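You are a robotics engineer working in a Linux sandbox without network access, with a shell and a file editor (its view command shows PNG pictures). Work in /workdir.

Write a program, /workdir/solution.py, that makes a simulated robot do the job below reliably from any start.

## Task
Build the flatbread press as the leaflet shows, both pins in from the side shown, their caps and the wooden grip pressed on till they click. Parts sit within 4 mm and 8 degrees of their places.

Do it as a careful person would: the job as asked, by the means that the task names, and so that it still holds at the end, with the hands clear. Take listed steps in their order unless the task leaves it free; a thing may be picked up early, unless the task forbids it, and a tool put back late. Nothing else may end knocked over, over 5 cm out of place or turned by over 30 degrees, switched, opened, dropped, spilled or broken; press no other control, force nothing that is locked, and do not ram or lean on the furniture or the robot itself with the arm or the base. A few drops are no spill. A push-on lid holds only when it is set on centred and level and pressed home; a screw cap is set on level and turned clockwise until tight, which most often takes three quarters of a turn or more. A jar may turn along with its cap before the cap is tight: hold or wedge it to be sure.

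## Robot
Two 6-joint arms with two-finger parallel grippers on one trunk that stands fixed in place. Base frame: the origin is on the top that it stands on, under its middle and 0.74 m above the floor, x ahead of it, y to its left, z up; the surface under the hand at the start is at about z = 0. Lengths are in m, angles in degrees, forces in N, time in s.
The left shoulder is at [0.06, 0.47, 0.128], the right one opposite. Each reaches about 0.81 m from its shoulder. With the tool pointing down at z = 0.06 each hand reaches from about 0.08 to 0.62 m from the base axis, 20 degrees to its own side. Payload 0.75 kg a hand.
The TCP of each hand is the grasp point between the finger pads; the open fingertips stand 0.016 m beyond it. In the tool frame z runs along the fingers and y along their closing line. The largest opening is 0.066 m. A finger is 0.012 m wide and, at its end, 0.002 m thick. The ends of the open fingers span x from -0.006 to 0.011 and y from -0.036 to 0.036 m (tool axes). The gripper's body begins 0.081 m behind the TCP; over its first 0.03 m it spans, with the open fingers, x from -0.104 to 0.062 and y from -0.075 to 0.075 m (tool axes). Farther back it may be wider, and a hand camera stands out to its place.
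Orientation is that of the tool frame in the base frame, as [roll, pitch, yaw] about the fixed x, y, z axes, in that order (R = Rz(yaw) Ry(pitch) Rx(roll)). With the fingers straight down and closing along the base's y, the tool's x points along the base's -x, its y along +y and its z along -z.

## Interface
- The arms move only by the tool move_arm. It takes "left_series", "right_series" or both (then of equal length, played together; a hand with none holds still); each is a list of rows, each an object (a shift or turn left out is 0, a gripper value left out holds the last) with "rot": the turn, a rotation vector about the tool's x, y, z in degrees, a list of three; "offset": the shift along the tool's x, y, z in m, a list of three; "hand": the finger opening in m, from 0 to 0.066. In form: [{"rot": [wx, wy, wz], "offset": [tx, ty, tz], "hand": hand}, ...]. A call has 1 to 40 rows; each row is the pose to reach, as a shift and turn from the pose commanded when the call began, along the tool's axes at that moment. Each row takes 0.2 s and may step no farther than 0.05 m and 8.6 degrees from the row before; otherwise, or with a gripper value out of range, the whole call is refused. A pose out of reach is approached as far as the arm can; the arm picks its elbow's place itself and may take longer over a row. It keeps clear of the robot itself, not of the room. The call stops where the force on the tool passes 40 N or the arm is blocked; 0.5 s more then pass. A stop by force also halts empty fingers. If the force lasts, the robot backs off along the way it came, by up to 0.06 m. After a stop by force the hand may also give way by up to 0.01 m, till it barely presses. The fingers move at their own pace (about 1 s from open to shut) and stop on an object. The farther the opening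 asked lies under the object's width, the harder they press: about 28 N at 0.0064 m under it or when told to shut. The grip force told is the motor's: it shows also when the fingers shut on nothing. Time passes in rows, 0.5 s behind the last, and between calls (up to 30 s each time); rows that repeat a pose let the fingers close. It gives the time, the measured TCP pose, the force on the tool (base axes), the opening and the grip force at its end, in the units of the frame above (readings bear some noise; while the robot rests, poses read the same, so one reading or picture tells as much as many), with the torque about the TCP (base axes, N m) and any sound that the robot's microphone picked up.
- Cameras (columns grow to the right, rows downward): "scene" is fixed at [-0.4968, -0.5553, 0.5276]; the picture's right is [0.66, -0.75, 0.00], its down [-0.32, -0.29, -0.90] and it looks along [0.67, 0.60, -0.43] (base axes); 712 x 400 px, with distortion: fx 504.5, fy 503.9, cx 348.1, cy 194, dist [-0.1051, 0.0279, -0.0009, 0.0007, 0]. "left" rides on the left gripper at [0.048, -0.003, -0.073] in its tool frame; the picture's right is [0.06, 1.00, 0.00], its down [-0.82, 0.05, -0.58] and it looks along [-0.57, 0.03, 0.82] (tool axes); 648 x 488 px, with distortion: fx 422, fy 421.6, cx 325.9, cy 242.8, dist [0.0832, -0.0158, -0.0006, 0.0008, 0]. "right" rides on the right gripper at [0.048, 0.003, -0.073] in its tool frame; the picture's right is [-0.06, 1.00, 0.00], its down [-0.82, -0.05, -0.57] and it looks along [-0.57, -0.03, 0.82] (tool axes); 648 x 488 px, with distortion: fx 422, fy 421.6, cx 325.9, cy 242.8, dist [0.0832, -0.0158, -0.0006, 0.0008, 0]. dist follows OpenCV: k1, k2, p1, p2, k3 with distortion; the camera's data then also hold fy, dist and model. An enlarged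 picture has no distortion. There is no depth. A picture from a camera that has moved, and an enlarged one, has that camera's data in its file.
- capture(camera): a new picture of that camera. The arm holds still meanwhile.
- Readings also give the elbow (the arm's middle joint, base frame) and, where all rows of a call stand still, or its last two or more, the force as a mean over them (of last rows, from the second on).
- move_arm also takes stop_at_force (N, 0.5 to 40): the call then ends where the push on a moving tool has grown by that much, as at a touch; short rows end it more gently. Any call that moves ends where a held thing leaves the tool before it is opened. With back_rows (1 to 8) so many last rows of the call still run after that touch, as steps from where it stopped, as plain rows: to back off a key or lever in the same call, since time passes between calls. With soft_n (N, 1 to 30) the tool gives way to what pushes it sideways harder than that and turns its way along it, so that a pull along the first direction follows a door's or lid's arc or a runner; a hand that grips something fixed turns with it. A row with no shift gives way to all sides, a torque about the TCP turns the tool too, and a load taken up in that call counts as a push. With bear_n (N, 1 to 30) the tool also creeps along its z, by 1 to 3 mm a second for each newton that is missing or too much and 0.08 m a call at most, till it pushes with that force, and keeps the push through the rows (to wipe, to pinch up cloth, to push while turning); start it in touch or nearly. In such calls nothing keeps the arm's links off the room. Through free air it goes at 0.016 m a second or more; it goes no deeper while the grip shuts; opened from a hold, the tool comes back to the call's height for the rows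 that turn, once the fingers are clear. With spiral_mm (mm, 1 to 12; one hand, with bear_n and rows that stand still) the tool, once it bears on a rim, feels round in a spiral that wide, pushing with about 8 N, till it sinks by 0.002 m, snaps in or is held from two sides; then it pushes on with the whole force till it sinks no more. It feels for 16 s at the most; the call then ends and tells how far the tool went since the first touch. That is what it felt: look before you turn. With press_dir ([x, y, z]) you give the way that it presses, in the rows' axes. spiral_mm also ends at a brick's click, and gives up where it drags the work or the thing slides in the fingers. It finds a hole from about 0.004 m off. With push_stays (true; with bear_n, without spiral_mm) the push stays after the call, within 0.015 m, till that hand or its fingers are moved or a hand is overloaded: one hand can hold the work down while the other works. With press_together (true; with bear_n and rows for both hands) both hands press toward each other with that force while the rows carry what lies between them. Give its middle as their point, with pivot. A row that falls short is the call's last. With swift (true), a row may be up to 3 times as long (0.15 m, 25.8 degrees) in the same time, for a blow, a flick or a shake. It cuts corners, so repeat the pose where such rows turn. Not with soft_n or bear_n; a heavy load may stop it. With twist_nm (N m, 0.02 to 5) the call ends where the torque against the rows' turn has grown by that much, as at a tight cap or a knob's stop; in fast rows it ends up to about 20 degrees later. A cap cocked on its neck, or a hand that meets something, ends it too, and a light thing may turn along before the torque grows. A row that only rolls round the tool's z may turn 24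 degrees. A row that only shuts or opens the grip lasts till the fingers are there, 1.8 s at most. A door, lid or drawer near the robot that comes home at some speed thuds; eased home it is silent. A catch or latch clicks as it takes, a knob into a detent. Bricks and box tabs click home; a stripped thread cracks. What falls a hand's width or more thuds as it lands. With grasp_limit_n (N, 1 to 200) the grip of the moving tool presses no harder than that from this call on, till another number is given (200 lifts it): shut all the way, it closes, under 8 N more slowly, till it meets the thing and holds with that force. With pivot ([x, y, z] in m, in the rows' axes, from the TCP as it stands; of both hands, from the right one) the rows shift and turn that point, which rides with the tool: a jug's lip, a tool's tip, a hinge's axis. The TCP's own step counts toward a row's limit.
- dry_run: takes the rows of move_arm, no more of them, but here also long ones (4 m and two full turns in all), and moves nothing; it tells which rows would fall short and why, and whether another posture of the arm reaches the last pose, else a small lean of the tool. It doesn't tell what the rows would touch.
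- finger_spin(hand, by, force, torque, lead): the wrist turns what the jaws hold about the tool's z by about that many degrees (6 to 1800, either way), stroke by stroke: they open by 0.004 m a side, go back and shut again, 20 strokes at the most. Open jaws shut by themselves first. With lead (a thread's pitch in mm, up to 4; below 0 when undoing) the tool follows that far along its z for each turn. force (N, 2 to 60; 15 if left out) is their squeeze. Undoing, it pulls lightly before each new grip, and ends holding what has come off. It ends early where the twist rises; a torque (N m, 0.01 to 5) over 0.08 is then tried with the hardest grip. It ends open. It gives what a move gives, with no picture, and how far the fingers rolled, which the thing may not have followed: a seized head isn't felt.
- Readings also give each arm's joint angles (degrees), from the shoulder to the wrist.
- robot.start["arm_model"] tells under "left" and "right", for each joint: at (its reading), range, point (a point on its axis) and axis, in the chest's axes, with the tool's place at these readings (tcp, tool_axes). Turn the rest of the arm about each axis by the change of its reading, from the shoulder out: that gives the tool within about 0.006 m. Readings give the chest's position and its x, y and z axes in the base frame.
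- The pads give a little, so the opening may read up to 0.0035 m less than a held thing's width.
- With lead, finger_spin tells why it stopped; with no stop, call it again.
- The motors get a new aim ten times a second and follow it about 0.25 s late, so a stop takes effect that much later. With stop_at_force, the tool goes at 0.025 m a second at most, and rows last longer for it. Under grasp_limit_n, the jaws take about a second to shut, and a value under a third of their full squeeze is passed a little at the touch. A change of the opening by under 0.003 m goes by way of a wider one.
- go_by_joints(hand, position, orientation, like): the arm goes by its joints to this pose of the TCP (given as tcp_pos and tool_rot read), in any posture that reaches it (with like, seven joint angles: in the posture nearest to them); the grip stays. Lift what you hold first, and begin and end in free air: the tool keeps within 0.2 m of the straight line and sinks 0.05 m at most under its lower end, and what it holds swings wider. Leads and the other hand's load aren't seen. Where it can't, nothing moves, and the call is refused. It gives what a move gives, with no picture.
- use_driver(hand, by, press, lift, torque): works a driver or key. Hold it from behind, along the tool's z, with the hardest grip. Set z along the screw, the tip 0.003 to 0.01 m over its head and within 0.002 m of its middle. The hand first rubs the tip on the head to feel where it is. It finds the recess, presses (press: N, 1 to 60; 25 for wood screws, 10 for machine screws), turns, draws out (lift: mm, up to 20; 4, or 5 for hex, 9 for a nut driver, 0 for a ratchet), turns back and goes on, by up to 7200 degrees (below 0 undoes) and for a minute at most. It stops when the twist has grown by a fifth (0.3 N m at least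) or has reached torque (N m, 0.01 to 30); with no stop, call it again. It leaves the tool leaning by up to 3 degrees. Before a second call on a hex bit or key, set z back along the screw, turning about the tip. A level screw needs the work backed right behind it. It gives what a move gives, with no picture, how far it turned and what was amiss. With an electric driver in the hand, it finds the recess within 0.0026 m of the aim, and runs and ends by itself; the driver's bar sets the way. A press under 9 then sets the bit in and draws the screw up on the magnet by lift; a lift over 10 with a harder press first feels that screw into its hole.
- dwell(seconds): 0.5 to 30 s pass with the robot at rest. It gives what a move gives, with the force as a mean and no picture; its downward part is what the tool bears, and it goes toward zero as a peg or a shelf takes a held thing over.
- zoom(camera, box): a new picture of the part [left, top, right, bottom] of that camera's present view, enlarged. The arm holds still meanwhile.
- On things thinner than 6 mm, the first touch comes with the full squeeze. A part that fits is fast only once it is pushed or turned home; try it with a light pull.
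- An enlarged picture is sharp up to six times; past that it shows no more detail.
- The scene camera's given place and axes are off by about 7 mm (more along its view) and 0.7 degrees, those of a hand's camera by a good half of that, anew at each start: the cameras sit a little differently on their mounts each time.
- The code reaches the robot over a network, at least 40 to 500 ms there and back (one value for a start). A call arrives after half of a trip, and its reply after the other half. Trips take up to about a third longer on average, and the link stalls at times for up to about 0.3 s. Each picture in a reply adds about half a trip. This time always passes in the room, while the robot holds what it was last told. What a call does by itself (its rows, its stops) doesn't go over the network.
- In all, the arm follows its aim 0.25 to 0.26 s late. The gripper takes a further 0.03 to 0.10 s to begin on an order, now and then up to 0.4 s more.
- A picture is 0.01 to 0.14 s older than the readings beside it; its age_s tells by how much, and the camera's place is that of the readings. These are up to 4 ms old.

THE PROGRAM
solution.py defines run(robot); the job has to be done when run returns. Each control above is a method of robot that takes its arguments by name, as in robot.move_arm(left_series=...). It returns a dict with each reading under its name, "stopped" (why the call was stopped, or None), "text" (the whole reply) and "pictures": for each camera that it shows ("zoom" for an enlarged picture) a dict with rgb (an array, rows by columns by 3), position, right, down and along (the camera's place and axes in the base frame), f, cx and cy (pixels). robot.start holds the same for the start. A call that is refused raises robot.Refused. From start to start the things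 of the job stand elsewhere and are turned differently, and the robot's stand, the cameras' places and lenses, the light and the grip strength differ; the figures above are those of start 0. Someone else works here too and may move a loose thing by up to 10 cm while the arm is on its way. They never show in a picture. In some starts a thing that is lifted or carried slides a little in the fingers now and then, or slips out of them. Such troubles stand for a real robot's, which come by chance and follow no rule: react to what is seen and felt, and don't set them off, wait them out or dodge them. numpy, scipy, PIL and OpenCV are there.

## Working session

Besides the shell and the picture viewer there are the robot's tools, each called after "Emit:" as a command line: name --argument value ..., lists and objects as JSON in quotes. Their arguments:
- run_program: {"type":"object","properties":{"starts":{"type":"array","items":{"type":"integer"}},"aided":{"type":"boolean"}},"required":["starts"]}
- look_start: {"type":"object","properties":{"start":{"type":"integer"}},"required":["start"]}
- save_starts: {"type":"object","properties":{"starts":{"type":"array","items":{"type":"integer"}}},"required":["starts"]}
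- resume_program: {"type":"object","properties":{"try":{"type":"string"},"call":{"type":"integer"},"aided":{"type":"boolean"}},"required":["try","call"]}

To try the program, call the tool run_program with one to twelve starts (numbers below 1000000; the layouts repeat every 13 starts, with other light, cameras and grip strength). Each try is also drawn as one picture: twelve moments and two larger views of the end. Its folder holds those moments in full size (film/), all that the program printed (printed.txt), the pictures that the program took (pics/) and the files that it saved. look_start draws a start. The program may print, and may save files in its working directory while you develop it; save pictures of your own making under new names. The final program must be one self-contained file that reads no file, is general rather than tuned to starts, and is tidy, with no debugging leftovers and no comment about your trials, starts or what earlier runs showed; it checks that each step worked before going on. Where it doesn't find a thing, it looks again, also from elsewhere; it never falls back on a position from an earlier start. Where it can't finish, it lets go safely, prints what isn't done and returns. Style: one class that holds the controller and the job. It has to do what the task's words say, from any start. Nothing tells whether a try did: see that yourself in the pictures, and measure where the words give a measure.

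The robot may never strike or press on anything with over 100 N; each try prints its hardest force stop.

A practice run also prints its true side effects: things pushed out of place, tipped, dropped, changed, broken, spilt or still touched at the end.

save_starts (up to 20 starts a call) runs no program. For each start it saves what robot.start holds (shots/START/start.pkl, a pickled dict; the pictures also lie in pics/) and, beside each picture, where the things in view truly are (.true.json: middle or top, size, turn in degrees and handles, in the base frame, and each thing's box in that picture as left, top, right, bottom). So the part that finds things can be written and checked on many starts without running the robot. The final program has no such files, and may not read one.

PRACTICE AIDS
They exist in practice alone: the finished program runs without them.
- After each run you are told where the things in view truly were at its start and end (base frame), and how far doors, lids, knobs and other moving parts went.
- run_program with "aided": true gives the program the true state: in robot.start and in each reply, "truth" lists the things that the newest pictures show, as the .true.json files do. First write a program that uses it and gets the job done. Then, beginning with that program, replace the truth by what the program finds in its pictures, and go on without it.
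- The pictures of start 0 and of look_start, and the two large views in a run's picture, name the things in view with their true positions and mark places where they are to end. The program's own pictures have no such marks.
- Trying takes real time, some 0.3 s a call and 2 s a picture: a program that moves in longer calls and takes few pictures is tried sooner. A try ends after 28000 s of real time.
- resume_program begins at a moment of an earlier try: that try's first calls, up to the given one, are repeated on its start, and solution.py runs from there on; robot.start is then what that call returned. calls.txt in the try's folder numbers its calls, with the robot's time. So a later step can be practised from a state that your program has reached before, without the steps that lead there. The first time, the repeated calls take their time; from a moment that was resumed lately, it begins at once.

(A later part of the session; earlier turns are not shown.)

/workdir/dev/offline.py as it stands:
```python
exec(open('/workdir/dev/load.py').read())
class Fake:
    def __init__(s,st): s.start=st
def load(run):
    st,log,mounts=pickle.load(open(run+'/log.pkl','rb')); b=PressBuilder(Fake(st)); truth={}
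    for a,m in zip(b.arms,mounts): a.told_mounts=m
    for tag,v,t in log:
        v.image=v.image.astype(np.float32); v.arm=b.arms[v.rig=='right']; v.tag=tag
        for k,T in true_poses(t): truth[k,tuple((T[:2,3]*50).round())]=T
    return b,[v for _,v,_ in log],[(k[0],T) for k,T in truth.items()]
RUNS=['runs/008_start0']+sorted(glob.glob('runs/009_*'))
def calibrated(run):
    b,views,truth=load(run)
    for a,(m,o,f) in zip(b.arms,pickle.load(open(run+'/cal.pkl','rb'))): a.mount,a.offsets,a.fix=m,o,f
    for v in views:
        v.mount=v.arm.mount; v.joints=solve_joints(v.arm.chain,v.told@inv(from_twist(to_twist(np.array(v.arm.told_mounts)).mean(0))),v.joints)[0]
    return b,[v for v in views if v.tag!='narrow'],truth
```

```bash
cd /workdir; cat src/i_steps.py; cat dev/load.py dev/ck.py
```

```text
    # ------------------------------------------------------------ mounting

    def seat(self, name, short=0):
        """Where a part belongs on its mate as that was last seen, or so many mm short of that."""
        return self.places[MATES[name][0]] @ MATES[name][1] @ short_of(name, short)

    def miss(self, name, place):
        """How far the nose of a part at this place is off its seat: in mm along the part's axes, and along its way in."""
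        nose = np.array(handling(name).nose) * MM
        error = (apply(inv(self.seat(name)) @ place, nose) - nose) / MM
        return error, -error @ handling(name).axis

    def pick(self, arm, name):
        """Takes a loose part with a grasp that also suits its seat, and lifts it."""
        grasps = grasps_of(name)
        seated = self.ways(name, self.places["base"][None], grasps)[0].max(1)
        for _ in range(5):
            self.inspect(arm, name)
            margins = np.minimum(self.access(arm, name, grasps), seated)
            best = np.argmax(np.minimum(margins, 22) - 2 * np.arange(len(grasps)))
            if margins[best] < 4:
                raise RuntimeError(f"the {name} lies where it can't be taken")
            if self.take(arm, name, grasps[best]):
                self.homes.setdefault(name, self.places.pop(name))
                self.rise(arm, 45, 10)
                self.check_load(arm)
                return
        raise RuntimeError(f"the {name} can't be picked up")

    def attend(self, helper, arm, roll):
        """Sets the idle hand's camera where it will see the other hand's load go in; gives that hand, or None."""
        name, how = arm.load, handling(arm.load)
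        places = np.array([self.seat(name, short) @ roll for short in (0, how.mouth, how.mouth + 28)])
        postures = self.solve(arm, places @ inv(arm.hold))[0]
        limbs = [limb for joints in postures for limb in self.limbs(arm, joints, arm.width)]
        focus = apply(places[1], np.array(how.nose) * MM)

        def sees(_, joints):
            eye = (self.tool(helper, joints) @ helper.mount)[:3, 3]
            screens = [(self.stand, EYE)] + [limb for limb in limbs if limb[0] is not kind(name).form]
            return (self.clearance(helper, joints, OPEN, partner=limbs)[0] > 22
                    and not any(hidden(form, apply(inv(T), eye), apply(inv(T), [focus]), 2 * MM)[0] for form, T in screens))

        headings = yaw_of(places[0]) + how.heading + np.array((90, 120, 140, -90, -120, -140))
        if any(self.face(helper, focus, distance, (headings, 12), sees) for distance in (0.17, 0.25)):
            self.watch(helper, focus, 150)
            return helper
        return None

    def look(self, arm, helper, span=85):
        """Looks where the load meets its mate, and tells how far it is off its seat."""
        name, how = arm.load, handling(arm.load)
        self.check_load(arm)
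        self.watch(arm, apply(self.seat(name, min(how.mouth, 35)), np.array(how.nose) * MM), span, helper,
                   [mate for mate in self.mounted if mate == MATES[name][0]])
        return self.miss(name, self.tool(arm) @ arm.hold)

    def nudge(self, arm, short, point):
        """One fine step that brings a point of the load (mm) to where it is when the load is so far short of its seat."""
        point = np.array(point) * MM
        self.inch(arm, apply(arm.hold, point), apply(self.seat(arm.load, short), point))
        return self.miss(arm.load, self.tool(arm) @ arm.hold)

    def centre(self, arm, helper, short, sight):
        """Corrects till the pictures show the nose within sight of its line, about so far short of its seat."""
        looked, (error, _) = True, self.look(arm, helper)
        for attempt in range(16):
            if (np.abs(error) * (1 - np.abs(handling(arm.load).axis)) < np.multiply(sight, 1 + attempt / 30)).all():
                if looked:
                    return True
                looked, (error, _) = True, self.look(arm, helper)
            else:
                looked, (error, _) = False, self.nudge(arm, short + 0.5 - attempt / 12, handling(arm.load).nose)
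        return False

    def line_up(self, arm, helper, roll):
        """Turns the load true, well before its mate, and then brings its nose up to the mouth."""
        name, how = arm.load, handling(arm.load)
        for attempt in range(5):
            self.settle(arm, self.seat(name, how.mouth + 14) @ roll @ inv(arm.hold), 2, apply(arm.hold, np.array(how.nose) * MM))
            self.look(arm, helper, 125)
            distance, angle = apart(self.seat(name, how.mouth + 14) @ roll @ shift(*how.nose), self.tool(arm) @ arm.hold @ shift(*how.nose))
            if distance < 4 and angle < 1.2 + 0.3 * attempt:
                break
        for short in (10, 7, 5, 3.5):
            self.nudge(arm, how.mouth + short, how.nose)
        return self.centre(arm, helper, how.mouth + 2.8, how.sight)

    def slide_in(self, arm, helper):
        """Leads the lined-up load in by small steps; tells whether it got to its stop."""
        how, stalls = handling(arm.load), 0
        seen = self.miss(arm.load, self.tool(arm) @ arm.hold)[1]
        self.nudge(arm, how.mouth - 2, how.nose)
        while True:
            short = self.look(arm, helper)[1]
            if short < how.stop + 1:
                return True
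            stalls, seen = stalls + 1 if short > min(seen - 1.5, how.mouth - 0.7) else 0, short
            if stalls > 1:
                return False
            for _ in range(1 if stalls else 2):
                aim = max(short - 3.7, how.stop)
                short = self.nudge(arm, aim, how.nose if short > how.mouth - 1 else how.tail)[1]
                if short > aim + 1.2 or short < how.stop + 1:
                    break

    def back_out(self, arm):
        """Draws the load back along its way in, till it is clear of its mate."""
        how = handling(arm.load)
        for short in np.arange(self.miss(arm.load, self.tool(arm) @ arm.hold)[1] + 4, how.mouth + 12, 5):
            self.nudge(arm, short, how.tail)

    def brace(self, arm, pin):
        """Sets the fingertips behind a pin's head, and pushes it in if it is far out; gives the point of the hand that bears on it."""
        def hand(k, short):
            return inv(arm.bias) @ self.seat(pin, short) @ BRACES[k][1]

        short = self.miss(pin, self.places[pin])[1]
        joints, free = self.solve(arm, np.array([hand(k, back) for back in (0, short + 25) for k in range(len(BRACES))]))
        room = np.minimum(2 * free, self.clearance(arm, joints, NARROW, 12, (pin,))).reshape(2, -1).min(0)
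        k = np.argmax(np.minimum(room, 22) - 0.3 * np.arange(len(BRACES)))
        if room[k] < 5:
            raise RuntimeError(f"the {pin} can't be backed")
        tip = BRACES[k][0]
        self.travel(arm, joints[len(BRACES) + k], NARROW)
        self.settle(arm, hand(k, short + 14), 2, tip)
        if self.other(arm).load:
            self.look(self.other(arm), arm, 110)
        else:
            self.watch(arm, self.places[pin][:3, 3], 110, None, [pin])
        short = self.miss(pin, self.places[pin])[1]
        for back in np.arange(1, short + 11, 3)[::-1]:
            self.inch(arm, tip, apply(hand(k, back + 1), tip))
        return tip

    def press(self, arm, forces, backer=None, tip=None):
        """Pushes the load home, against the other hand if one is given, harder step by step till it is heard to snap on."""
        way = self.seat(arm.load)[:3, 0]
        pushers = [(arm, arm.hold[:3, 3], way)] + ([(backer, tip, -way)] if backer else [])
        lines = [apply(self.tool(hand), point) for hand, point, _ in pushers]
        for rise in np.diff(forces, prepend=0):
            aims = []
            for (hand, point, push), line_ in zip(pushers, lines):
                drift = apply(self.tool(hand), point) - line_
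                righted = solve_joints(hand.chain, pose(way * (way @ drift) - drift) @ forward(hand.chain, hand.aim)[0], hand.aim)[0]
                aims.append((hand, (righted + self.lean(hand, hand.joints, rise * push, point))[None]))
            if self.snapped or not self.send(aims, 2, rest=1):
                break
        self.relax(*[hand for hand, _, _ in pushers])
        if backer:
            self.glide(backer, pose(way * 0.02) @ self.tool(backer))
        if not self.snapped:
            raise RuntimeError(f"the {arm.load} doesn't snap on")

    def swing(self):
        """How many mm the lever's free end lies beside the middle of the low fork."""
        return apply(inv(self.places["base"]) @ self.places["lever"], (2 * FORK * MM, 0, 0))[1] / MM

    def straighten(self, arm, helper):
        """Swings the lever to the middle of the press, by the grip that the hand holds."""
        for _ in range(8):
            self.look(arm, helper)
            if abs(self.swing()) < 0.6:
                break
            point = arm.hold[:3, 3]
            self.inch(arm, point, apply(self.tool(arm), point) - self.places["base"][:3, 1] * 1.2 * self.swing() * MM)
        self.relax(arm)

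    def mount(self, name):
        """Brings one part to its seat, leaves it there, and checks it."""
        arm, how = self.worker(name), handling(name)
        idle = self.other(arm)
        self.pick(arm, name)
        arm.bias = idle.bias = EYE
        margins = self.ways(name, self.places["base"][None], [inv(arm.hold)])[0, 0]
        roll = turn("x", how.rolls[np.argmax(np.minimum(margins, 24) - np.abs(how.rolls) / 8)])
        helper = self.attend(idle, arm, roll)
        self.travel(arm, self.solve(arm, self.seat(name, how.mouth + 28) @ roll @ inv(arm.hold))[0])
        for _ in range(4):
            if self.line_up(arm, helper, roll) and (self.slide_in(arm, helper) or self.snapped):
                break
            self.back_out(arm)
        else:
            raise RuntimeError(f"the {name} doesn't go in")
        if name in ("plate", "lever"):
            self.centre(arm, helper, how.stop, (0.7, 1.2, 9))
            self.nudge(arm, 0, how.nose)
        elif "cap" in name:
            self.relax(arm)
            self.press(arm, (3, 6, 8, 10, 12, 14, 16, 18), idle, self.brace(idle, MATES[name][0]))
        elif name == "grip":
            self.press(arm, (1, 2, 3, 4, 5, 6, 8, 10, 12))
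            self.straighten(arm, helper)
        self.release(arm)
        self.mounted.append(name)
        self.judge(self.watch(arm, apply(self.seat(name), np.array(how.tail) * MM), 110, helper, [name]), [name])
        self.park(arm)
        self.park(idle)

    # ------------------------------------------------------------ checking and setting right

    def judge(self, counts, names):
        """Strikes those of the named parts off the mounted ones that the last pictures didn't show in their seats."""
        for name in names:
            hits, total = counts[name]
            if total > 15 and hits < 0.5 * total:
                self.lost[name] = self.places.pop(name)[:3, 3] * (1, 1, 0)
            elif (np.abs(self.miss(name, self.places[name])[0]) < handling(name).fit).all() or "pin" in name:
                continue
            self.mounted.remove(name)
            raise RuntimeError(f"the {name} isn't in its seat")

    def review(self):
        """Looks at the press anew from end to end, and sets right what has only shifted."""
        arm = self.worker("plate")
        self.inspect(arm, "base")
        arm.bias = self.other(arm).bias = EYE
        self.places.update({name: self.places["base"] @ SEATS[name] for name in self.mounted})
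        for end, names in ((-FORK, ("high cap", "high pin", "lever")), (FORK + 15, ("grip", "low cap", "low pin", "lever", "plate"))):
            names, focus = [name for name in names if name in self.mounted], apply(self.places["base"], (end * MM, 0, 0.05))
            if names and self.face(arm, focus, 0.2, (yaw_of(self.places["base"]) + np.array((0, 180)), -25)):
                self.judge(self.watch(arm, focus, 150, None, names), names)
        for pin in ("low pin", "high pin"):
            if pin in self.mounted and self.miss(pin, self.places[pin])[1] > handling(pin).fit[0]:
                self.park(arm)
                self.brace(self.worker(pin), pin)
                self.glide(self.worker(pin), pose(self.seat(pin)[:3, 0] * -0.02) @ self.tool(self.worker(pin)))
                self.watch(self.worker(pin), self.places[pin][:3, 3], 110, None, [pin])
                self.park(self.worker(pin))
        if "grip" in self.mounted and abs(self.swing()) > 2:
            self.park(arm)
            arm = self.worker("grip")
            grasps = grasps_of("grip")
            if self.take(arm, "grip", grasps[self.access(arm, "grip", grasps).argmax()]):
                self.mounted.remove("grip")
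                self.snapped = True
                self.straighten(arm, None)
                self.release(arm)
                self.mounted.append("grip")
        self.park(arm)

    def let_go(self):
        """Frees both hands without harm to the parts, and parks them."""
        for arm in sorted(self.arms, key=lambda arm: bool(arm.load)):
            name = arm.load
            if name and arm.width < kind(name).width - 7:
                self.check_load(arm)
            if name == "base" or name and self.snapped:
                self.release(arm)
                self.mounted += [name] * (name != "base")
            elif name:
                error, short = self.miss(name, self.tool(arm) @ arm.hold)
                if norm(error) < handling(name).mouth + 10:
                    self.back_out(arm)
                self.put_back(arm)
            elif self.clearance(arm, arm.joints)[0] < 15:
                self.glide(arm, self.tool(arm) @ shift(z=-35))
            self.park(arm)

    def build(self):
        """Does the whole job; after a mishap it frees the hands, looks at everything anew and goes on from there."""
        shaken, done = False, False
        for _ in range(10):
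            try:
                if shaken:
                    self.let_go()
                if self.floor:
                    self.calibrate()
                    self.survey()
                for name in PARTS:
                    self.search(name, self.lost.get(name))
                if shaken:
                    self.review()
                if apart(self.places["plate"], self.places["base"])[0] > 60:
                    self.set_base()
                for name in PARTS[1:]:
                    if name not in self.mounted:
                        self.snapped = False
                        self.mount(name)
                        if "pin" in name and self.miss(name, self.places[name])[1] > handling(name).fit[0]:
                            self.review()
                self.review()
                done = True
                break
            except (RuntimeError, np.linalg.LinAlgError, self.robot.Refused) as trouble:
                print(f"Trouble: {trouble}.")
                shaken = True
        if done:
            print("The press is built.")
            return
        try:
            self.let_go()
        except (RuntimeError, self.robot.Refused) as trouble:
            print(f"Trouble: {trouble}.")
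        print("Not done:", ", ".join(name for name in PARTS[1:] if name not in self.mounted) or "the last check")
import glob
exec(compile(''.join(open(f).read() for f in sorted(glob.glob('/workdir/src/*.py'))),'all','exec'))
exec(open('/workdir/dev/dbg.py').read())
cv2.setNumThreads(1)
class Rec:
    """Counts calls and keeps the last truth."""
    def __init__(s,robot,n=0):
        s.r=robot; s.start=robot.start; s.n=n; s.Refused=robot.Refused; s.truth=robot.start.get('truth'); s.last=robot.start; s.t=0; s.all_truth={}
    def __getattr__(s,name):
        def call(**kw):
            r=getattr(s.r,name)(**kw); s.n+=1
            if r.get('pictures'):
                s.truth=r.get('truth')
                for t in s.truth or []:
                    two=t['name'] in('hinge pin','pin cap')
                    s.all_truth[t['name'],tuple(np.round(np.array(t['centre'])*50)) if two else 0]=t
            if 't' in r: s.t=r['t']; s.last=r
            if r.get('stopped'): print('   #%d stopped: %s'%(s.n,r['stopped']))
            for l in r['text'].split('\n'):
                if any(w in l.lower() for w in('sound','heard','click','thud')): print('   #%d %s'%(s.n,l))
            return r
        return call
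class Dev(PressBuilder):
    """Saves overlays and checkpoints."""
    quiet=False
    def snap(s,im,tag):
        os.makedirs('ov',exist_ok=True); cv2.putText(im,'#%d %s'%(s.robot.n,tag),(5,18),0,0.55,(255,255,0),2); cv2.imwrite('ov/%04d_%s.jpg'%(s.robot.n,tag.split()[0]),im[...,::-1],[1,92])
    def dump(s,tag,*args):
        import gzip
        os.makedirs('ov',exist_ok=True); pickle.dump(args,gzip.open('ov/%04d_%s.pkl.gz'%(s.robot.n,tag),'wb',1))
    def shoot(s,arm,*a):
        v=super().shoot(arm,*a); told=s.__dict__.setdefault('told',[])
        for t in (s.robot.truth or []) if not s.floor else []:
            k={'press base':'base','press plate':'plate','press lever':'lever','hinge pin':'pin','pin cap':'cap','wooden grip':'grip'}.get(t['name'])
            if not k: continue
            mid={'base':(0,0,33),'plate':(15.4,0,13),'lever':(112.4,0,0),'pin':(27,0,0)}.get(k,(0,0,0)); c=np.array(t['centre'])
            mine=[T for n,T in s.places.items() if n.split()[-1]==k]+[s.tool(a)@a.hold for a in s.arms if a.load and a.load.split()[-1]==k]
            d=min([norm(apply(T,np.array(mid)*MM)-c) for T in mine]+[1])
            if d>0.012 and not any(k==k2 and norm(c-c2)<0.005 for k2,c2 in told): told.append((k,c)); s.log('TRUTH',k,'off %.0f'%(d/MM),{x:y for x,y in t.items() if x not in('name','box')})
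        return v
    def hunt(s,view,name,*a,**k):
        f=super().hunt(view,name,*a,**k)
        if f and s.table is not None and s.floor==0: s.snap(draw(view,{view.rig:EYE,name:f.seen}),'%s %.2f %.2f'%(name.replace(' ','_'),f.match,f.share))
        return f
    def fit_scene(s,poses,views,ties,needed):
        try: fit=super().fit_scene(poses,views,ties,needed)
        except RuntimeError:
            s.dump('scene',poses,views,ties,needed)
            s.snap(np.hstack([cv2.resize(draw(v,poses),(648,488)) for v in views]),'lost'); raise
        s.last_match=' | '.join(' '.join('%.2f(%d)'%(match(fit,v,*g),sum(fit.counts[v.rig,n][1] for n in g)) for g in needed) for v in views)
        s.snap(np.hstack([cv2.resize(draw(v,fit.poses),(648,488)) for v in views]),'watch '+s.last_match)
        return fit
    def log(s,*a): print('#%d'%s.robot.n,*a,flush=True)
    def look(s,arm,helper,span=85):
        e,short=super().look(arm,helper,span); a=Rotation.from_matrix((inv(s.seat(arm.load))@s.tool(arm)@arm.hold)[:3,:3]).as_euler('xyz',degrees=True)
        s.log('   look',e.round(1),a.round(1),s.last_match); return e,short
    def drag(s,strokes):
        s.log('drag',fmt(s.places['base']),[(k[0],k[1]*n,k[2]*n) for k,n in ((k,len(list(g))) for k,g in groupby(strokes))]); r=super().drag(strokes); s.log(' ->',r,fmt(s.places['base'])); return r
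    def take(s,arm,name,chosen):
        r=super().take(arm,name,chosen); s.log('take',arm.hand,name,r,'%.1f'%arm.width,fmt(arm.hold) if r else ''); return r
    def back_out(s,arm): s.log('BACK OUT',arm.load); super().back_out(arm)
    def press(s,arm,*a):
        s.log('press',s.miss(arm.load,s.tool(arm)@arm.hold)[0].round(1)); super().press(arm,*a)
    def mount(s,name):
        s.log('== mount',name,'t=%.0f cpu=%.0f'%(s.robot.t,time.process_time())); super().mount(name); s.state()
    def judge(s,counts,names):
        s.log('judge',*['%s %.2f(%d) %s'%(n,counts[n][0]/max(1,counts[n][1]),counts[n][1],s.miss(n,s.places[n])[0].round(1)) for n in names],'swing %.1f'%s.swing() if 'lever' in s.mounted else ''); super().judge(counts,names)
    def let_go(s):
        import traceback; s.log('LET GO',[a.load for a in s.arms]); super().let_go()
    def review(s): s.log('review'); super().review()
    def search(s,name,near=None):
        known=name in s.places
        if not known: s.log('SEARCH',name,near)
        super().search(name,near)
        if not known: s.log(' found',name,fmt(s.places[name]))
    def gauge_joints(s,sights):
        r=super().gauge_joints(sights); s.log('gauge',len(sights),r.round(1)); return r
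    def survey(s):
        s.log('survey t=%.0f cpu=%.0f'%(s.robot.t,time.process_time())); super().survey(); s.log(*['%s %s'%(n,fmt(T)) for n,T in s.places.items()]); s.save('survey')
    def sites(s):
        r=super().sites(); s.log('sites',len(r[0]),r[1],'cpu=%.0f'%time.process_time()); return r
    def set_base(s): super().set_base(); s.save('site')
    def inspect(s,arm,name):
        T=s.places[name]; super().inspect(arm,name); d=apart(T,s.places[name])
        if d[0]>4: s.log('inspect',name,'moved %.0f mm %.0f deg'%d)
    def attend(s,*a):
        r=super().attend(*a)
        if r is None: s.log('NO HELPER')
        return r
    def build(s):
        import resource
        super().build(); s.log('end t=%.0f cpu=%.0f rss=%d'%(s.robot.t,time.process_time(),resource.getrusage(0).ru_maxrss/1024))
    def state(s):
        s.log('state','base',fmt(s.places['base']),*['%s %s'%(n,fmt(inv(s.places['base']@SEATS[n]@shift(*handling(n).nose))@s.places[n]@shift(*handling(n).nose))) for n in s.mounted[-2:]])
    def true(s,name):
        c=[(apart(Q,s.places[name])[0],k,Q) for k,(n,Q) in enumerate(true_poses(s.robot.truth)) if n==name.split()[-1]]
        return min(c)[2] if c else EYE*np.nan
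    def truth_of(s,arm,target,nose):
        ts=true_poses(s.robot.truth); B=[T for k,T in ts if k=='base']; want=s.tool(arm)@arm.hold
        P=sorted([T for k,T in ts if k==arm.load.split()[-1]],key=lambda T:apart(T,want)[0])
        return 'true '+fmt(inv(B[0]@target@nose)@P[0]@nose) if B and P else ''
    def report(s,tag):
        out=[]
        for n,T in s.places.items():
            c=[(apart(Q,T),Q) for k,Q in s.truths() if k==n.split()[-1]]
            if c: d,Q=min(c,key=lambda x:x[0][0]); out.append('%s %.0f/%.0f'%(n,*d))
        print('#%d t=%.0f %s:'%(s.robot.n,s.robot.t,tag),', '.join(out))
    def truths(s): return true_poses(s.robot.all_truth.values())
    def save(s,tag):
        d={k:v for k,v in s.__dict__.items() if k not in('robot','views')}
        pickle.dump((s.robot.n,{k:v for k,v in s.robot.start.items()},d),open('ck_%s.pkl'%tag,'wb')); print('checkpoint',tag,'call',s.robot.n)
def resume(robot,path,cls=Dev):
    n,start,d=pickle.load(open('/workdir/runs/'+path,'rb')); r=Rec(robot,n); r.start=start
    b=cls.__new__(cls); b.__dict__.update(d); b.robot=r; b.views=[]
    for a in b.arms: a.__dict__.setdefault('bias',EYE); a.__dict__.setdefault('drag',None)
    b.time=0; b.__dict__.setdefault('lost',{})
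    return b
def show(b,arm,target,tag='',match=None):
    nose=shift(*handling(arm.load).nose); e=inv(target@nose)@b.held(arm)@nose
    print('  #%d %s'%(b.robot.n,tag),fmt(e),'F',(inv(b.places['base']@target)[:3,:3]@arm.force).round(1),('hold '+fmt(arm.hold)+' base '+fmt(b.places['base'])+' '+' '.join('%.2f'%v for v in match.values() if v)) if match else '')
    return e
exec(open('/workdir/dev/load.py').read())
class Fake:
    def __init__(s,st={}): s.start=st; s.Refused=Exception
def ck(run,tag='site',cls=Dev):
    return resume(Fake(),'%s/ck_%s.pkl'%(run,tag),cls)
def cam_of(run,n):
    f=sorted(glob.glob('/workdir/runs/%s/pics/%03d_*.json'%(run,n)))[0]; return camera_pose(json.load(open(f)))
from PIL import Image
def pictures(run):
    """call number -> json file"""
    calls=[l.split() for l in open('/workdir/runs/%s/calls.txt'%run)]
    pc=[int(c[0]) for c in calls if len(c)>3 and c[3] in('zoom','capture')]
    fs=sorted(glob.glob('/workdir/runs/%s/pics/*.json'%run),key=lambda f:int(os.path.basename(f).split('_')[0]))
    fs=[f for f in fs if not os.path.basename(f).startswith('000_')]
    return dict(zip(pc,fs))
def view_of(b,f,hand=None,width=66):
    p=json.load(open(f)); p['rgb']=np.array(Image.open(f[:-4]+'png').convert('RGB'))
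    hand=hand or ('left' if 'left' in f else 'right'); a=b.arms[hand=='right']
    told=inv(a.chain.tool)@camera_pose(b.robot.start['pictures'][hand])
    T=camera_pose(p)@inv(told); j=solve_joints(a.chain,T,first_guess(a.chain,T))[0]
    return make_view(p,hand,a.mount,arm=a,joints=j,width=width)
```

```bash
cd /workdir; ls runs | tail -30; ls dev; cat dev/dbg.py; cat dev/worlds.py | head -50; nproc; free -g; cp -r src /workdir/old/src_032 2>/dev/null; ls old
```

```text
019_start3
020_start3
021_start14
021_start15
021_start3
022_start3
023_start3
024_start3
025_start3
026_start3
027_start3
028_start3
029_start3
030_start3
031_start3
032_start26
032_start27
032_start28
032_start29
032_start30
032_start31
032_start32
032_start33
032_start34
032_start35
032_start36
032_start37
033_start28
034_start28
035_start28
__pycache__
a_dead.py
a_model.py
a_room.py
a_steps.py
a_true.py
basic.py
ck.py
dbg.py
dims.py
f_base.py
f_fing.py
f_rest.py
load.py
mont.py
offline.py
p1_geom.py
p2_arm.py
p3_vision.py
p4_parts.py
par.py
replay029.py
worlds.pkl
worlds.py
import pickle,json,time,sys,os
np.set_printoptions(suppress=True,linewidth=200,precision=3)
def draw(view,poses,up=1):
    im=cv2.resize((255*(np.clip(view.image,0,255)/255)**0.75).astype(np.uint8),None,fx=up,fy=up,interpolation=cv2.INTER_CUBIC)
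    cam=inv(poses[view.rig]@view.mount); cols=[(0,255,0),(255,0,255),(0,255,255),(255,255,0),(255,128,0)]; k=0
    for body in view.bodies:
        n,f,m=body
        if m is not None: continue
        e=outline(f,view,cam@poses[n],[(b[1],cam@poses[b[0]],b[2] or 0.0003) for b in view.bodies if b is not body],most=400)
        for p in e.pixels:
            cv2.circle(im,tuple(int(round(c*16)) for c in (p+0.5)*up-0.5),12,cols[k%5],-1,cv2.LINE_AA,4)
        k+=1
    return im
def sheet(ims,cols,path='/tmp/m.png',w=None):
    if w: ims=[cv2.resize(i,(w,int(i.shape[0]*w/i.shape[1])),interpolation=cv2.INTER_AREA) for i in ims]
    h=max(i.shape[0] for i in ims); w=max(i.shape[1] for i in ims)
    W=np.zeros((h*((len(ims)+cols-1)//cols),w*cols,3),np.uint8)
    for k,i in enumerate(ims): W[k//cols*h:k//cols*h+i.shape[0],k%cols*w:k%cols*w+i.shape[1]]=i
    cv2.imwrite(path,W[...,::-1])
def true_poses(things):
    out=[]
    for t in things or []:
        k={'press base':'base','press plate':'plate','press lever':'lever','hinge pin':'pin','pin cap':'cap','wooden grip':'grip','leaflet':'leaflet'}.get(t['name'])
        if not k: continue
        c=np.array(t['centre']); T=on_table(c[0],c[1],t['yaw']+(-90 if k in('cap','grip') else 90),c[2])
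        out.append((k,T@{'base':shift(0,0,-33),'plate':shift(-15.4,0,-13),'lever':shift(-112.4),'pin':shift(-27),'leaflet':shift(-96,0,-133)}.get(k,EYE)))
    return out
def fmt(T):
    e=Rotation.from_matrix(T[:3,:3]).as_euler('xyz',degrees=True); return '[%.1f %.1f %.1f | %.1f %.1f %.1f]'%(*T[:3,3]*1000,*e)
exec(open('/workdir/dev/offline.py').read())
def make():
    out={}
    for run in RUNS:
        b,views,truth=calibrated(run); s=int(run.split('start')[1])%13
        bare=np.max([bare_table(v,b.camera(v)) for v in views],0).astype(np.float32)
        table=ConvexHull(TABLE_GRID[cv2.morphologyEx(bare,cv2.MORPH_OPEN,np.ones((5,5)))>0.5][:,:2]).equations
        places={'leaflet':leaflet_place(bare)}
        for k,T in true_poses(json.load(open(f'shots/{s}/pics/000_scene.true.json'))['things']):
            places[k if k not in('pin','cap') else ('low ' if 'low '+k not in places else 'high ')+k]=T
        f,g=places['low pin'],places['high pin']; places['rest']=on_table(*(f+g)[:2,3]/2,yaw_of(f+g),0.016)
        out[s]=places,table; print(s,fmt(places['leaflet']),len(places))
    pickle.dump(out,open('dev/worlds.pkl','wb'))
def world(s,cls=PressBuilder):
    b=cls(Fake(pickle.load(open(f'/workdir/shots/{s}/start.pkl','rb')))); b.floor=0
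    b.places,b.table=pickle.load(open('/workdir/dev/worlds.pkl','rb'))[s]; return b
def plan_view(b,things,label=''):
    im=np.full((420,560,3),255,np.uint8)
    px=lambda p:(np.c_[280-p[:,1]*480,290-p[:,0]*480]).astype(np.int32)
    g=TABLE_GRID.reshape(-1,3); on=(g[:,:2]@b.table[:,:2].T+b.table[:,2]).max(1)<0
    cv2.fillConvexPoly(im,cv2.convexHull(px(g[on])),(245,240,220))
    for form,T,col in [(kind(n).form,T,(0,0,0)) for n,T in b.places.items()]+[(b.stand,EYE,(0,0,0))]+things:
        for _,pc in form.solids: cv2.polylines(im,[cv2.convexHull(px(apply(T,pc.points)))],True,col,1)
    cv2.putText(im,label,(5,15),0,0.5,(0,0,0)); return im
if __name__=='__main__' and sys.argv[0].endswith('worlds.py'): make()
2
               total        used        free      shared  buff/cache   available
Mem:               3           0           3           0           0           3
Swap:              0           0           0
p1_geom.py
p2_arm.py
p3_vision.py
p4_parts.py
par.py
src_032
v1
```

View /workdir/start0/pics/000_scene.png

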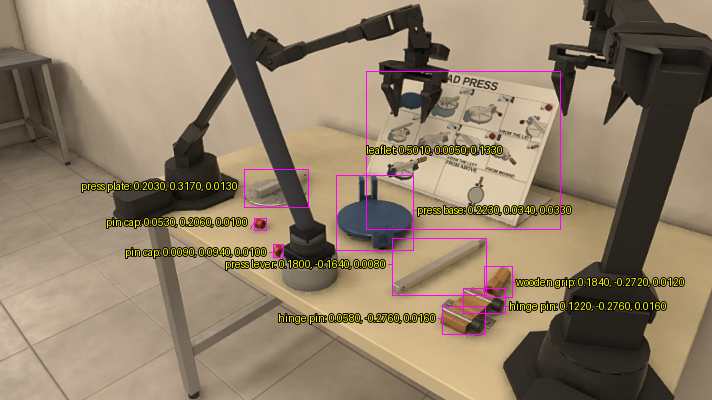

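```bash
cd /workdir/runs; for d in 032_start*; do echo "== $d"; grep -E "Trouble|TRUTH|stopped|BACK OUT|end t=|built|Not done" $d/printed.txt | cut -c1-130 | head -12; done; sed -n 1,40p 032_start28/calls.txt | cut -c1-150 | tail -5; cat ../dev/f_rest.py | head -40
```

```text
== 032_start26
#101 TRUTH base off 19 {'centre': [0.248, 0.029, 0.033], 'size': [0.16, 0.217, 0.066], 'yaw': 153.0, 'tilt': 0, 'foot_top_z': [0.0
#287 BACK OUT low cap
Trouble: the low cap isn't in its seat.
#349 TRUTH cap off 327 {'centre': [0.231, -0.07, 0.033], 'size': [0.021, 0.021, 0.018], 'yaw': 65.0, 'tilt': 90, 'foot_top_z': [0.
Trouble: the low cap is not found.
Trouble: the low cap is not found.
Trouble: the plate isn't in its seat.
#572 TRUTH pin off 12 {'centre': [0.198, -0.047, 0.034], 'size': [0.02, 0.02, 0.07], 'yaw': -121.0, 'tilt': 90, 'foot_top_z': [0.0
#572 TRUTH cap off 32 {'centre': [0.227, -0.063, 0.034], 'size': [0.021, 0.021, 0.018], 'yaw': -120.0, 'tilt': 90, 'foot_top_z': [
#584 TRUTH cap off 27 {'centre': [0.235, -0.058, 0.035], 'size': [0.021, 0.021, 0.018], 'yaw': -117.0, 'tilt': 90, 'foot_top_z': [
#596 TRUTH base off 12 {'centre': [0.258, 0.047, 0.033], 'size': [0.16, 0.217, 0.066], 'yaw': 153.0, 'tilt': 0, 'foot_top_z': [0.0
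#596 TRUTH cap off 25 {'centre': [0.241, -0.051, 0.035], 'size': [0.021, 0.021, 0.018], 'yaw': -117.0, 'tilt': 90, 'foot_top_z': [
== 032_start27
#105 BACK OUT plate
#222 TRUTH cap off 13 {'centre': [0.327, -0.256, 0.01], 'size': [0.021, 0.021, 0.018], 'yaw': 167.0, 'tilt': 90, 'foot_top_z': [-0
#237 TRUTH cap off 12 {'centre': [0.327, -0.257, 0.056], 'size': [0.021, 0.021, 0.018], 'yaw': 168.0, 'tilt': 90, 'foot_top_z': [0
#345 TRUTH pin off 205 {'centre': [0.292, 0.326, 0.016], 'size': [0.02, 0.02, 0.07], 'yaw': 180.0, 'tilt': 90, 'foot_top_z': [0.00
The press is built.
#577 end t=871 cpu=158 rss=239
== 032_start28
#123 TRUTH base off 13 {'centre': [0.221, -0.025, 0.033], 'size': [0.16, 0.217, 0.066], 'yaw': 66.0, 'tilt': 0, 'foot_top_z': [0.0
#362 TRUTH lever off 12 {'centre': [0.127, 0.142, 0.051], 'size': [0.016, 0.016, 0.246], 'yaw': 98.0, 'tilt': 90, 'foot_top_z': [0
#367 TRUTH lever off 13 {'centre': [0.211, 0.004, 0.092], 'size': [0.016, 0.016, 0.246], 'yaw': 48.0, 'tilt': 90, 'foot_top_z': [0
Trouble: the high pin can't be picked up.
Trouble: the high pin can't be picked up.
   #862 stopped: stopped in row 1 (left hand): the force on the tool passed its limit at 44 N (the readings are from after the sto
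Trouble: the high pin can't be picked up.
Trouble: the high pin can't be picked up.
#1301 TRUTH pin off 18 {'centre': [0.187, 0.322, 0.093], 'size': [0.02, 0.02, 0.07], 'yaw': 72.0, 'tilt': 61, 'foot_top_z': [0.065
#1305 TRUTH pin off 20 {'centre': [0.347, -0.022, 0.071], 'size': [0.02, 0.02, 0.07], 'yaw': 50.0, 'tilt': 64, 'foot_top_z': [0.04
#1354 BACK OUT high pin
#1406 BACK OUT high pin
== 032_start29
Trouble: the high pin is not found.
Trouble: the high pin is not found.
Trouble: the high pin is not found.
Trouble: the high pin is not found.
Trouble: the high pin is not found.
Trouble: the high pin is not found.
Trouble: the high pin is not found.
Trouble: the high pin is not found.
Trouble: the high pin is not found.
Trouble: the high pin is not found.
Not done: plate, low pin, low cap, lever, high pin, high cap, grip
#912 end t=2269 cpu=810 rss=564
== 032_start30
Trouble: the right hand can't reach where it has to go.
Trouble: the plate isn't in its seat.
#393 TRUTH base off 1000 {'centre': [0.214, 0.081, 0.033], 'size': [0.16, 0.217, 0.066], 'yaw': -149.0, 'tilt': 0, 'foot_top_z': [
#402 TRUTH plate off 1000 {'centre': [0.222, 0.067, 0.033], 'size': [0.152, 0.182, 0.026], 'yaw': -148.0, 'tilt': 0, 'foot_top_z':
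Trouble: the plate can't be made out.
Trouble: the plate can't be made out.
Trouble: the plate can't be made out.
Trouble: the plate can't be made out.
Trouble: the plate can't be made out.
Trouble: the plate can't be made out.
Trouble: the plate can't be made out.
Trouble: the plate can't be made out.
== 032_start31
#72 TRUTH base off 13 {'centre': [0.157, 0.122, 0.033], 'size': [0.16, 0.217, 0.066], 'yaw': 147.0, 'tilt': 0, 'foot_top_z': [0.0,
#94 TRUTH base off 23 {'centre': [0.19, 0.103, 0.033], 'size': [0.16, 0.217, 0.066], 'yaw': -176.0, 'tilt': 0, 'foot_top_z': [0.0,
#234 BACK OUT low pin
#281 BACK OUT low pin
#313 BACK OUT low pin
#346 BACK OUT low pin
Trouble: the low pin doesn't go in.
#352 BACK OUT low pin
Trouble: the plate isn't in its seat.
Trouble: the base isn't seen where it should be.
   #633 stopped: stopped in row 1 (right hand): the force on the tool passed its limit at 41 N (the readings are from after the st
   #653 stopped: stopped in row 1 (right hand): the force on the tool passed its limit at 48 N (the readings are from after the st
== 032_start32
Trouble: the high pin is not found.
#223 BACK OUT plate
#299 BACK OUT low pin
#401 BACK OUT low cap
Trouble: the high pin lies where it can't be taken.
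Trouble: the high pin lies where it can't be taken.
Trouble: the high pin lies where it can't be taken.
Trouble: the high pin lies where it can't be taken.
Trouble: the plate isn't in its seat.
#563 TRUTH plate off 1000 {'centre': [0.235, 0.085, 0.033], 'size': [0.152, 0.182, 0.026], 'yaw': 142.0, 'tilt': 0, 'foot_top_z': 
Trouble: the plate is not found.
Trouble: the plate is not found.
== 032_start33
#95 TRUTH base off 12 {'centre': [0.212, 0.142, 0.033], 'size': [0.16, 0.217, 0.066], 'yaw': 94.0, 'tilt': 0, 'foot_top_z': [0.0, 
#99 TRUTH base off 74 {'centre': [0.141, 0.176, 0.033], 'size': [0.16, 0.217, 0.066], 'yaw': 92.0, 'tilt': 0, 'foot_top_z': [0.0, 
#145 TRUTH base off 26 {'centre': [0.252, 0.102, 0.033], 'size': [0.16, 0.217, 0.066], 'yaw': -170.0, 'tilt': 0, 'foot_top_z': [0.
#348 TRUTH plate off 15 {'centre': [0.255, 0.086, 0.033], 'size': [0.152, 0.182, 0.026], 'yaw': -169.0, 'tilt': 0, 'foot_top_z': [
Trouble: the lever slipped out of the fingers.
   #358 stopped: stopped in row 1 (right hand): the held thing left the tool; the commanded pose is now the measured one
#364 TRUTH lever off 1000 {'centre': [0.215, -0.08, 0.008], 'size': [0.016, 0.016, 0.246], 'yaw': -91.0, 'tilt': 90, 'foot_top_z':
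#392 TRUTH lever off 13 {'centre': [0.213, -0.087, 0.047], 'size': [0.016, 0.016, 0.246], 'yaw': -93.0, 'tilt': 90, 'foot_top_z': 
#423 BACK OUT lever
Trouble: the right hand can't reach where it has to go.
#467 BACK OUT lever
Trouble: the right hand can't reach where it has to go.
== 032_start34
   #220 stopped: stopped in row 3 (right hand): the force on the tool passed its limit at 40 N (the readings are from after the st
Trouble: the high pin can't be picked up.
Trouble: the low pin isn't in its seat.
#445 TRUTH pin off 346 {'centre': [0.182, -0.021, 0.033], 'size': [0.02, 0.02, 0.07], 'yaw': 51.0, 'tilt': 90, 'foot_top_z': [0.02
Trouble: the low pin is not found.
Trouble: the low pin is not found.
Trouble: the low pin is not found.
Trouble: the low pin is not found.
Trouble: the low pin is not found.
Trouble: the low pin is not found.
Trouble: the low pin is not found.
Trouble: the low pin is not found.
== 032_start35
#100 TRUTH base off 24 {'centre': [0.257, 0.031, 0.033], 'size': [0.16, 0.217, 0.066], 'yaw': -85.0, 'tilt': 0, 'foot_top_z': [0.0
   #152 stopped: stopped in row 23 (left hand): the held thing left the tool; the commanded pose is now the measured one
#158 TRUTH base off 69 {'centre': [0.235, 0.033, 0.033], 'size': [0.16, 0.217, 0.066], 'yaw': -83.0, 'tilt': 0, 'foot_top_z': [0.0
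   #175 stopped: stopped in row 18 (left hand): the held thing left the tool; the commanded pose is now the measured one
#183 TRUTH base off 69 {'centre': [0.225, 0.033, 0.033], 'size': [0.16, 0.217, 0.066], 'yaw': -82.0, 'tilt': 0, 'foot_top_z': [0.0
#206 TRUTH base off 23 {'centre': [0.219, 0.027, 0.033], 'size': [0.16, 0.217, 0.066], 'yaw': -89.0, 'tilt': 0, 'foot_top_z': [0.0
#578 BACK OUT high cap
#606 BACK OUT high cap
#630 BACK OUT high cap
#651 BACK OUT high cap
Trouble: the high cap doesn't go in.
Trouble: the plate isn't in its seat.
== 032_start36
#105 TRUTH plate off 96 {'centre': [0.173, -0.333, 0.013], 'size': [0.152, 0.182, 0.026], 'yaw': -104.0, 'tilt': 0, 'foot_top_z': 
Trouble: the low pin slipped out of the fingers.
   #176 stopped: stopped in row 2 (left hand): the held thing left the tool; the commanded pose is now the measured one
#182 TRUTH pin off 67 {'centre': [0.242, 0.284, 0.018], 'size': [0.02, 0.02, 0.07], 'yaw': 52.0, 'tilt': 75, 'foot_top_z': [-0.002
   #215 stopped: stopped in row 1 (left hand): the force on the tool passed its limit at 46 N (the readings are from after the sto
#218 TRUTH pin off 14 {'centre': [0.24, 0.278, 0.064], 'size': [0.02, 0.02, 0.07], 'yaw': 69.0, 'tilt': 74, 'foot_top_z': [0.043, 
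#222 TRUTH pin off 14 {'centre': [0.201, 0.088, 0.045], 'size': [0.02, 0.02, 0.07], 'yaw': 37.0, 'tilt': 68, 'foot_top_z': [0.021,
Trouble: the lever slipped out of the fingers.
   #381 stopped: stopped in row 1 (left hand): the held thing left the tool; the commanded pose is now the measured one
#387 TRUTH lever off 1000 {'centre': [0.16, 0.139, 0.008], 'size': [0.016, 0.016, 0.246], 'yaw': 103.0, 'tilt': 90, 'foot_top_z': 
The press is built.
#653 end t=926 cpu=227 rss=228
== 032_start37
#84 TRUTH base off 17 {'centre': [0.196, 0.068, 0.033], 'size': [0.16, 0.217, 0.066], 'yaw': 6.0, 'tilt': 0, 'foot_top_z': [0.0, 0
Trouble: the right hand can't reach where it has to go.
   #117 stopped: stopped in row 3 (right hand): the force on the tool passed its limit at 40 N (the readings are from after the st
   #118 stopped: stopped in row 3 (right hand): the force on the tool passed its limit at 47 N (the readings are from after the st
   #119 stopped: stopped in row 3 (right hand): the force on the tool passed its limit at 57 N (the readings are from after the st
#130 TRUTH plate off 1000 {'centre': [0.035, -0.289, 0.049], 'size': [0.152, 0.182, 0.026], 'yaw': -33.0, 'tilt': 36, 'foot_top_z'
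Trouble: the plate is not found.
Trouble: the plate is not found.
#236 TRUTH plate off 1000 {'centre': [0.033, -0.277, 0.013], 'size': [0.152, 0.182, 0.026], 'yaw': -46.0, 'tilt': 0, 'foot_top_z':
#284 BACK OUT plate
Trouble: the low pin can't be picked up.
Trouble: the low pin can't be picked up.
36 79.3 s move_arm
37 79.7 s capture
38 85.0 s move_arm
39 86.7 s move_arm
40 87.1 s capture
exec(open('/workdir/dev/dims.py').read())
def rep(items):
  for it in items:
    Tt=it.W@inv(it.T); print(it.g.h,it.g.q,((Tt[:3,3]-it.g.T[:3,3])*1000).round(1),(to_twist(inv(it.g.T)@Tt)[3:]/DEG).round(1))
def plate(p):
    return shape(lathe([(0,76-p['c']),(p['c'],76),(p['t']-p['c'],76),(p['t'],76-p['c'])],96,'z'),
      block((p['x0'],p['x1']),(-p['w'],p['w']),(p['z0'],p['z1']),p['r']),*[rim(np.array([p['hx'],s*p['w'],p['hz']]),(0,s,0),p['hr']) for s in (1,-1)])
def lever(p):
    return shape(block((p['x0'],p['x1']),(-8,8),(-8,8),p['r']),lathe([(p['x1'],p['pr']-p['c']),(p['x1']+p['c'],p['pr']),(p['x2']-p['c'],p['pr']),(p['x2'],p['pr']-p['c'])],32),*[rim(np.array([0,s*8,0]),(0,s,0),p['hr']) for s in (1,-1)])
def pin(p):
    return shape(lathe([(-p['h'],10-p['c']),(-p['h']+p['c'],10),(p['h']-p['c'],10),(p['h'],10-p['c'])],32),lathe([(p['h'],p['pr']-p['c2']),(p['h']+p['c2'],p['pr']),(p['x2']-p['c2'],p['pr']),(p['x2'],p['pr']-p['c2'])],32))
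def octa(p,L):
    R=p['R'];c=p['c'];d=p['d']
    return shape(lathe([(-L,R-c),(-L+c,R),(p['g']-c,R),(p['g'],R-c)],8),lathe([(p['g'],R-d),(p['g']+d,R),(L-d,R),(L,R-d)],8),rim(np.array([L,0,0]),(1,0,0),p['hr'],8))
which=sys.argv[1]
if which=='plate':
    P=dict(c=1,t=6,x0=-52,x1=106,w=8,z0=6,z1=26,r=0.5,hx=96.8,hz=16,hr=4.5); W=on_table(0.26,0.329,-13)@shift(-0.015); make=plate
    its=[G4[7],G4[8],G5[13],G5[14]]; free=[k for k in P if k not in('r',)]; rad=25
if which=='lever':
    P=dict(x0=-10,x1=210,x2=236,r=0.5,pr=5,c=1,hr=4.5); W=on_table(0.124,-0.165,-10,0.008)@shift(-0.113); make=lever
    its=[G4[2],G5[2],G5[3],G5[10],G4[10]]; free=[k for k in P if k not in('r',)]; rad=21
if which=='pin':
    P=dict(h=8,c=1.4,pr=4,c2=0.8,x2=62); W=on_table(0.122,-0.276,90,0.016)@shift(-0.027); make=pin
    its=[G4[0],G4[1],G5[0],G5[1]]; free=['h','c','pr','c2','x2']; rad=19
if which=='cap':
    P=dict(R=10.5,c=0.7,d=0.7,g=-2,hr=4.8); W=on_table(0.147,0.188,-110,0.0097); make=lambda p:octa(p,9)
    its=[G4[9],G5[11],G5[12]]; free=list(P); rad=15
if which=='grip':
    P=dict(R=13,c=1.2,d=1,g=6,hr=6); W=on_table(0.341,-0.208,173,0.012); make=lambda p:octa(p,34)
    its=[G4[3],G5[4],G5[5]]; free=list(P); rad=19
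items=[item(g,make,P,W,rad=rad) for g in its]
p=fit_dims(P,free,items,[3,2,2,1,1,1,.7,.7] if rad>20 else [1.5,1,1,.7,.5,.5]); rep(items)
show(items[:4],p,4,390,f'/tmp/m_{which}.png')
```

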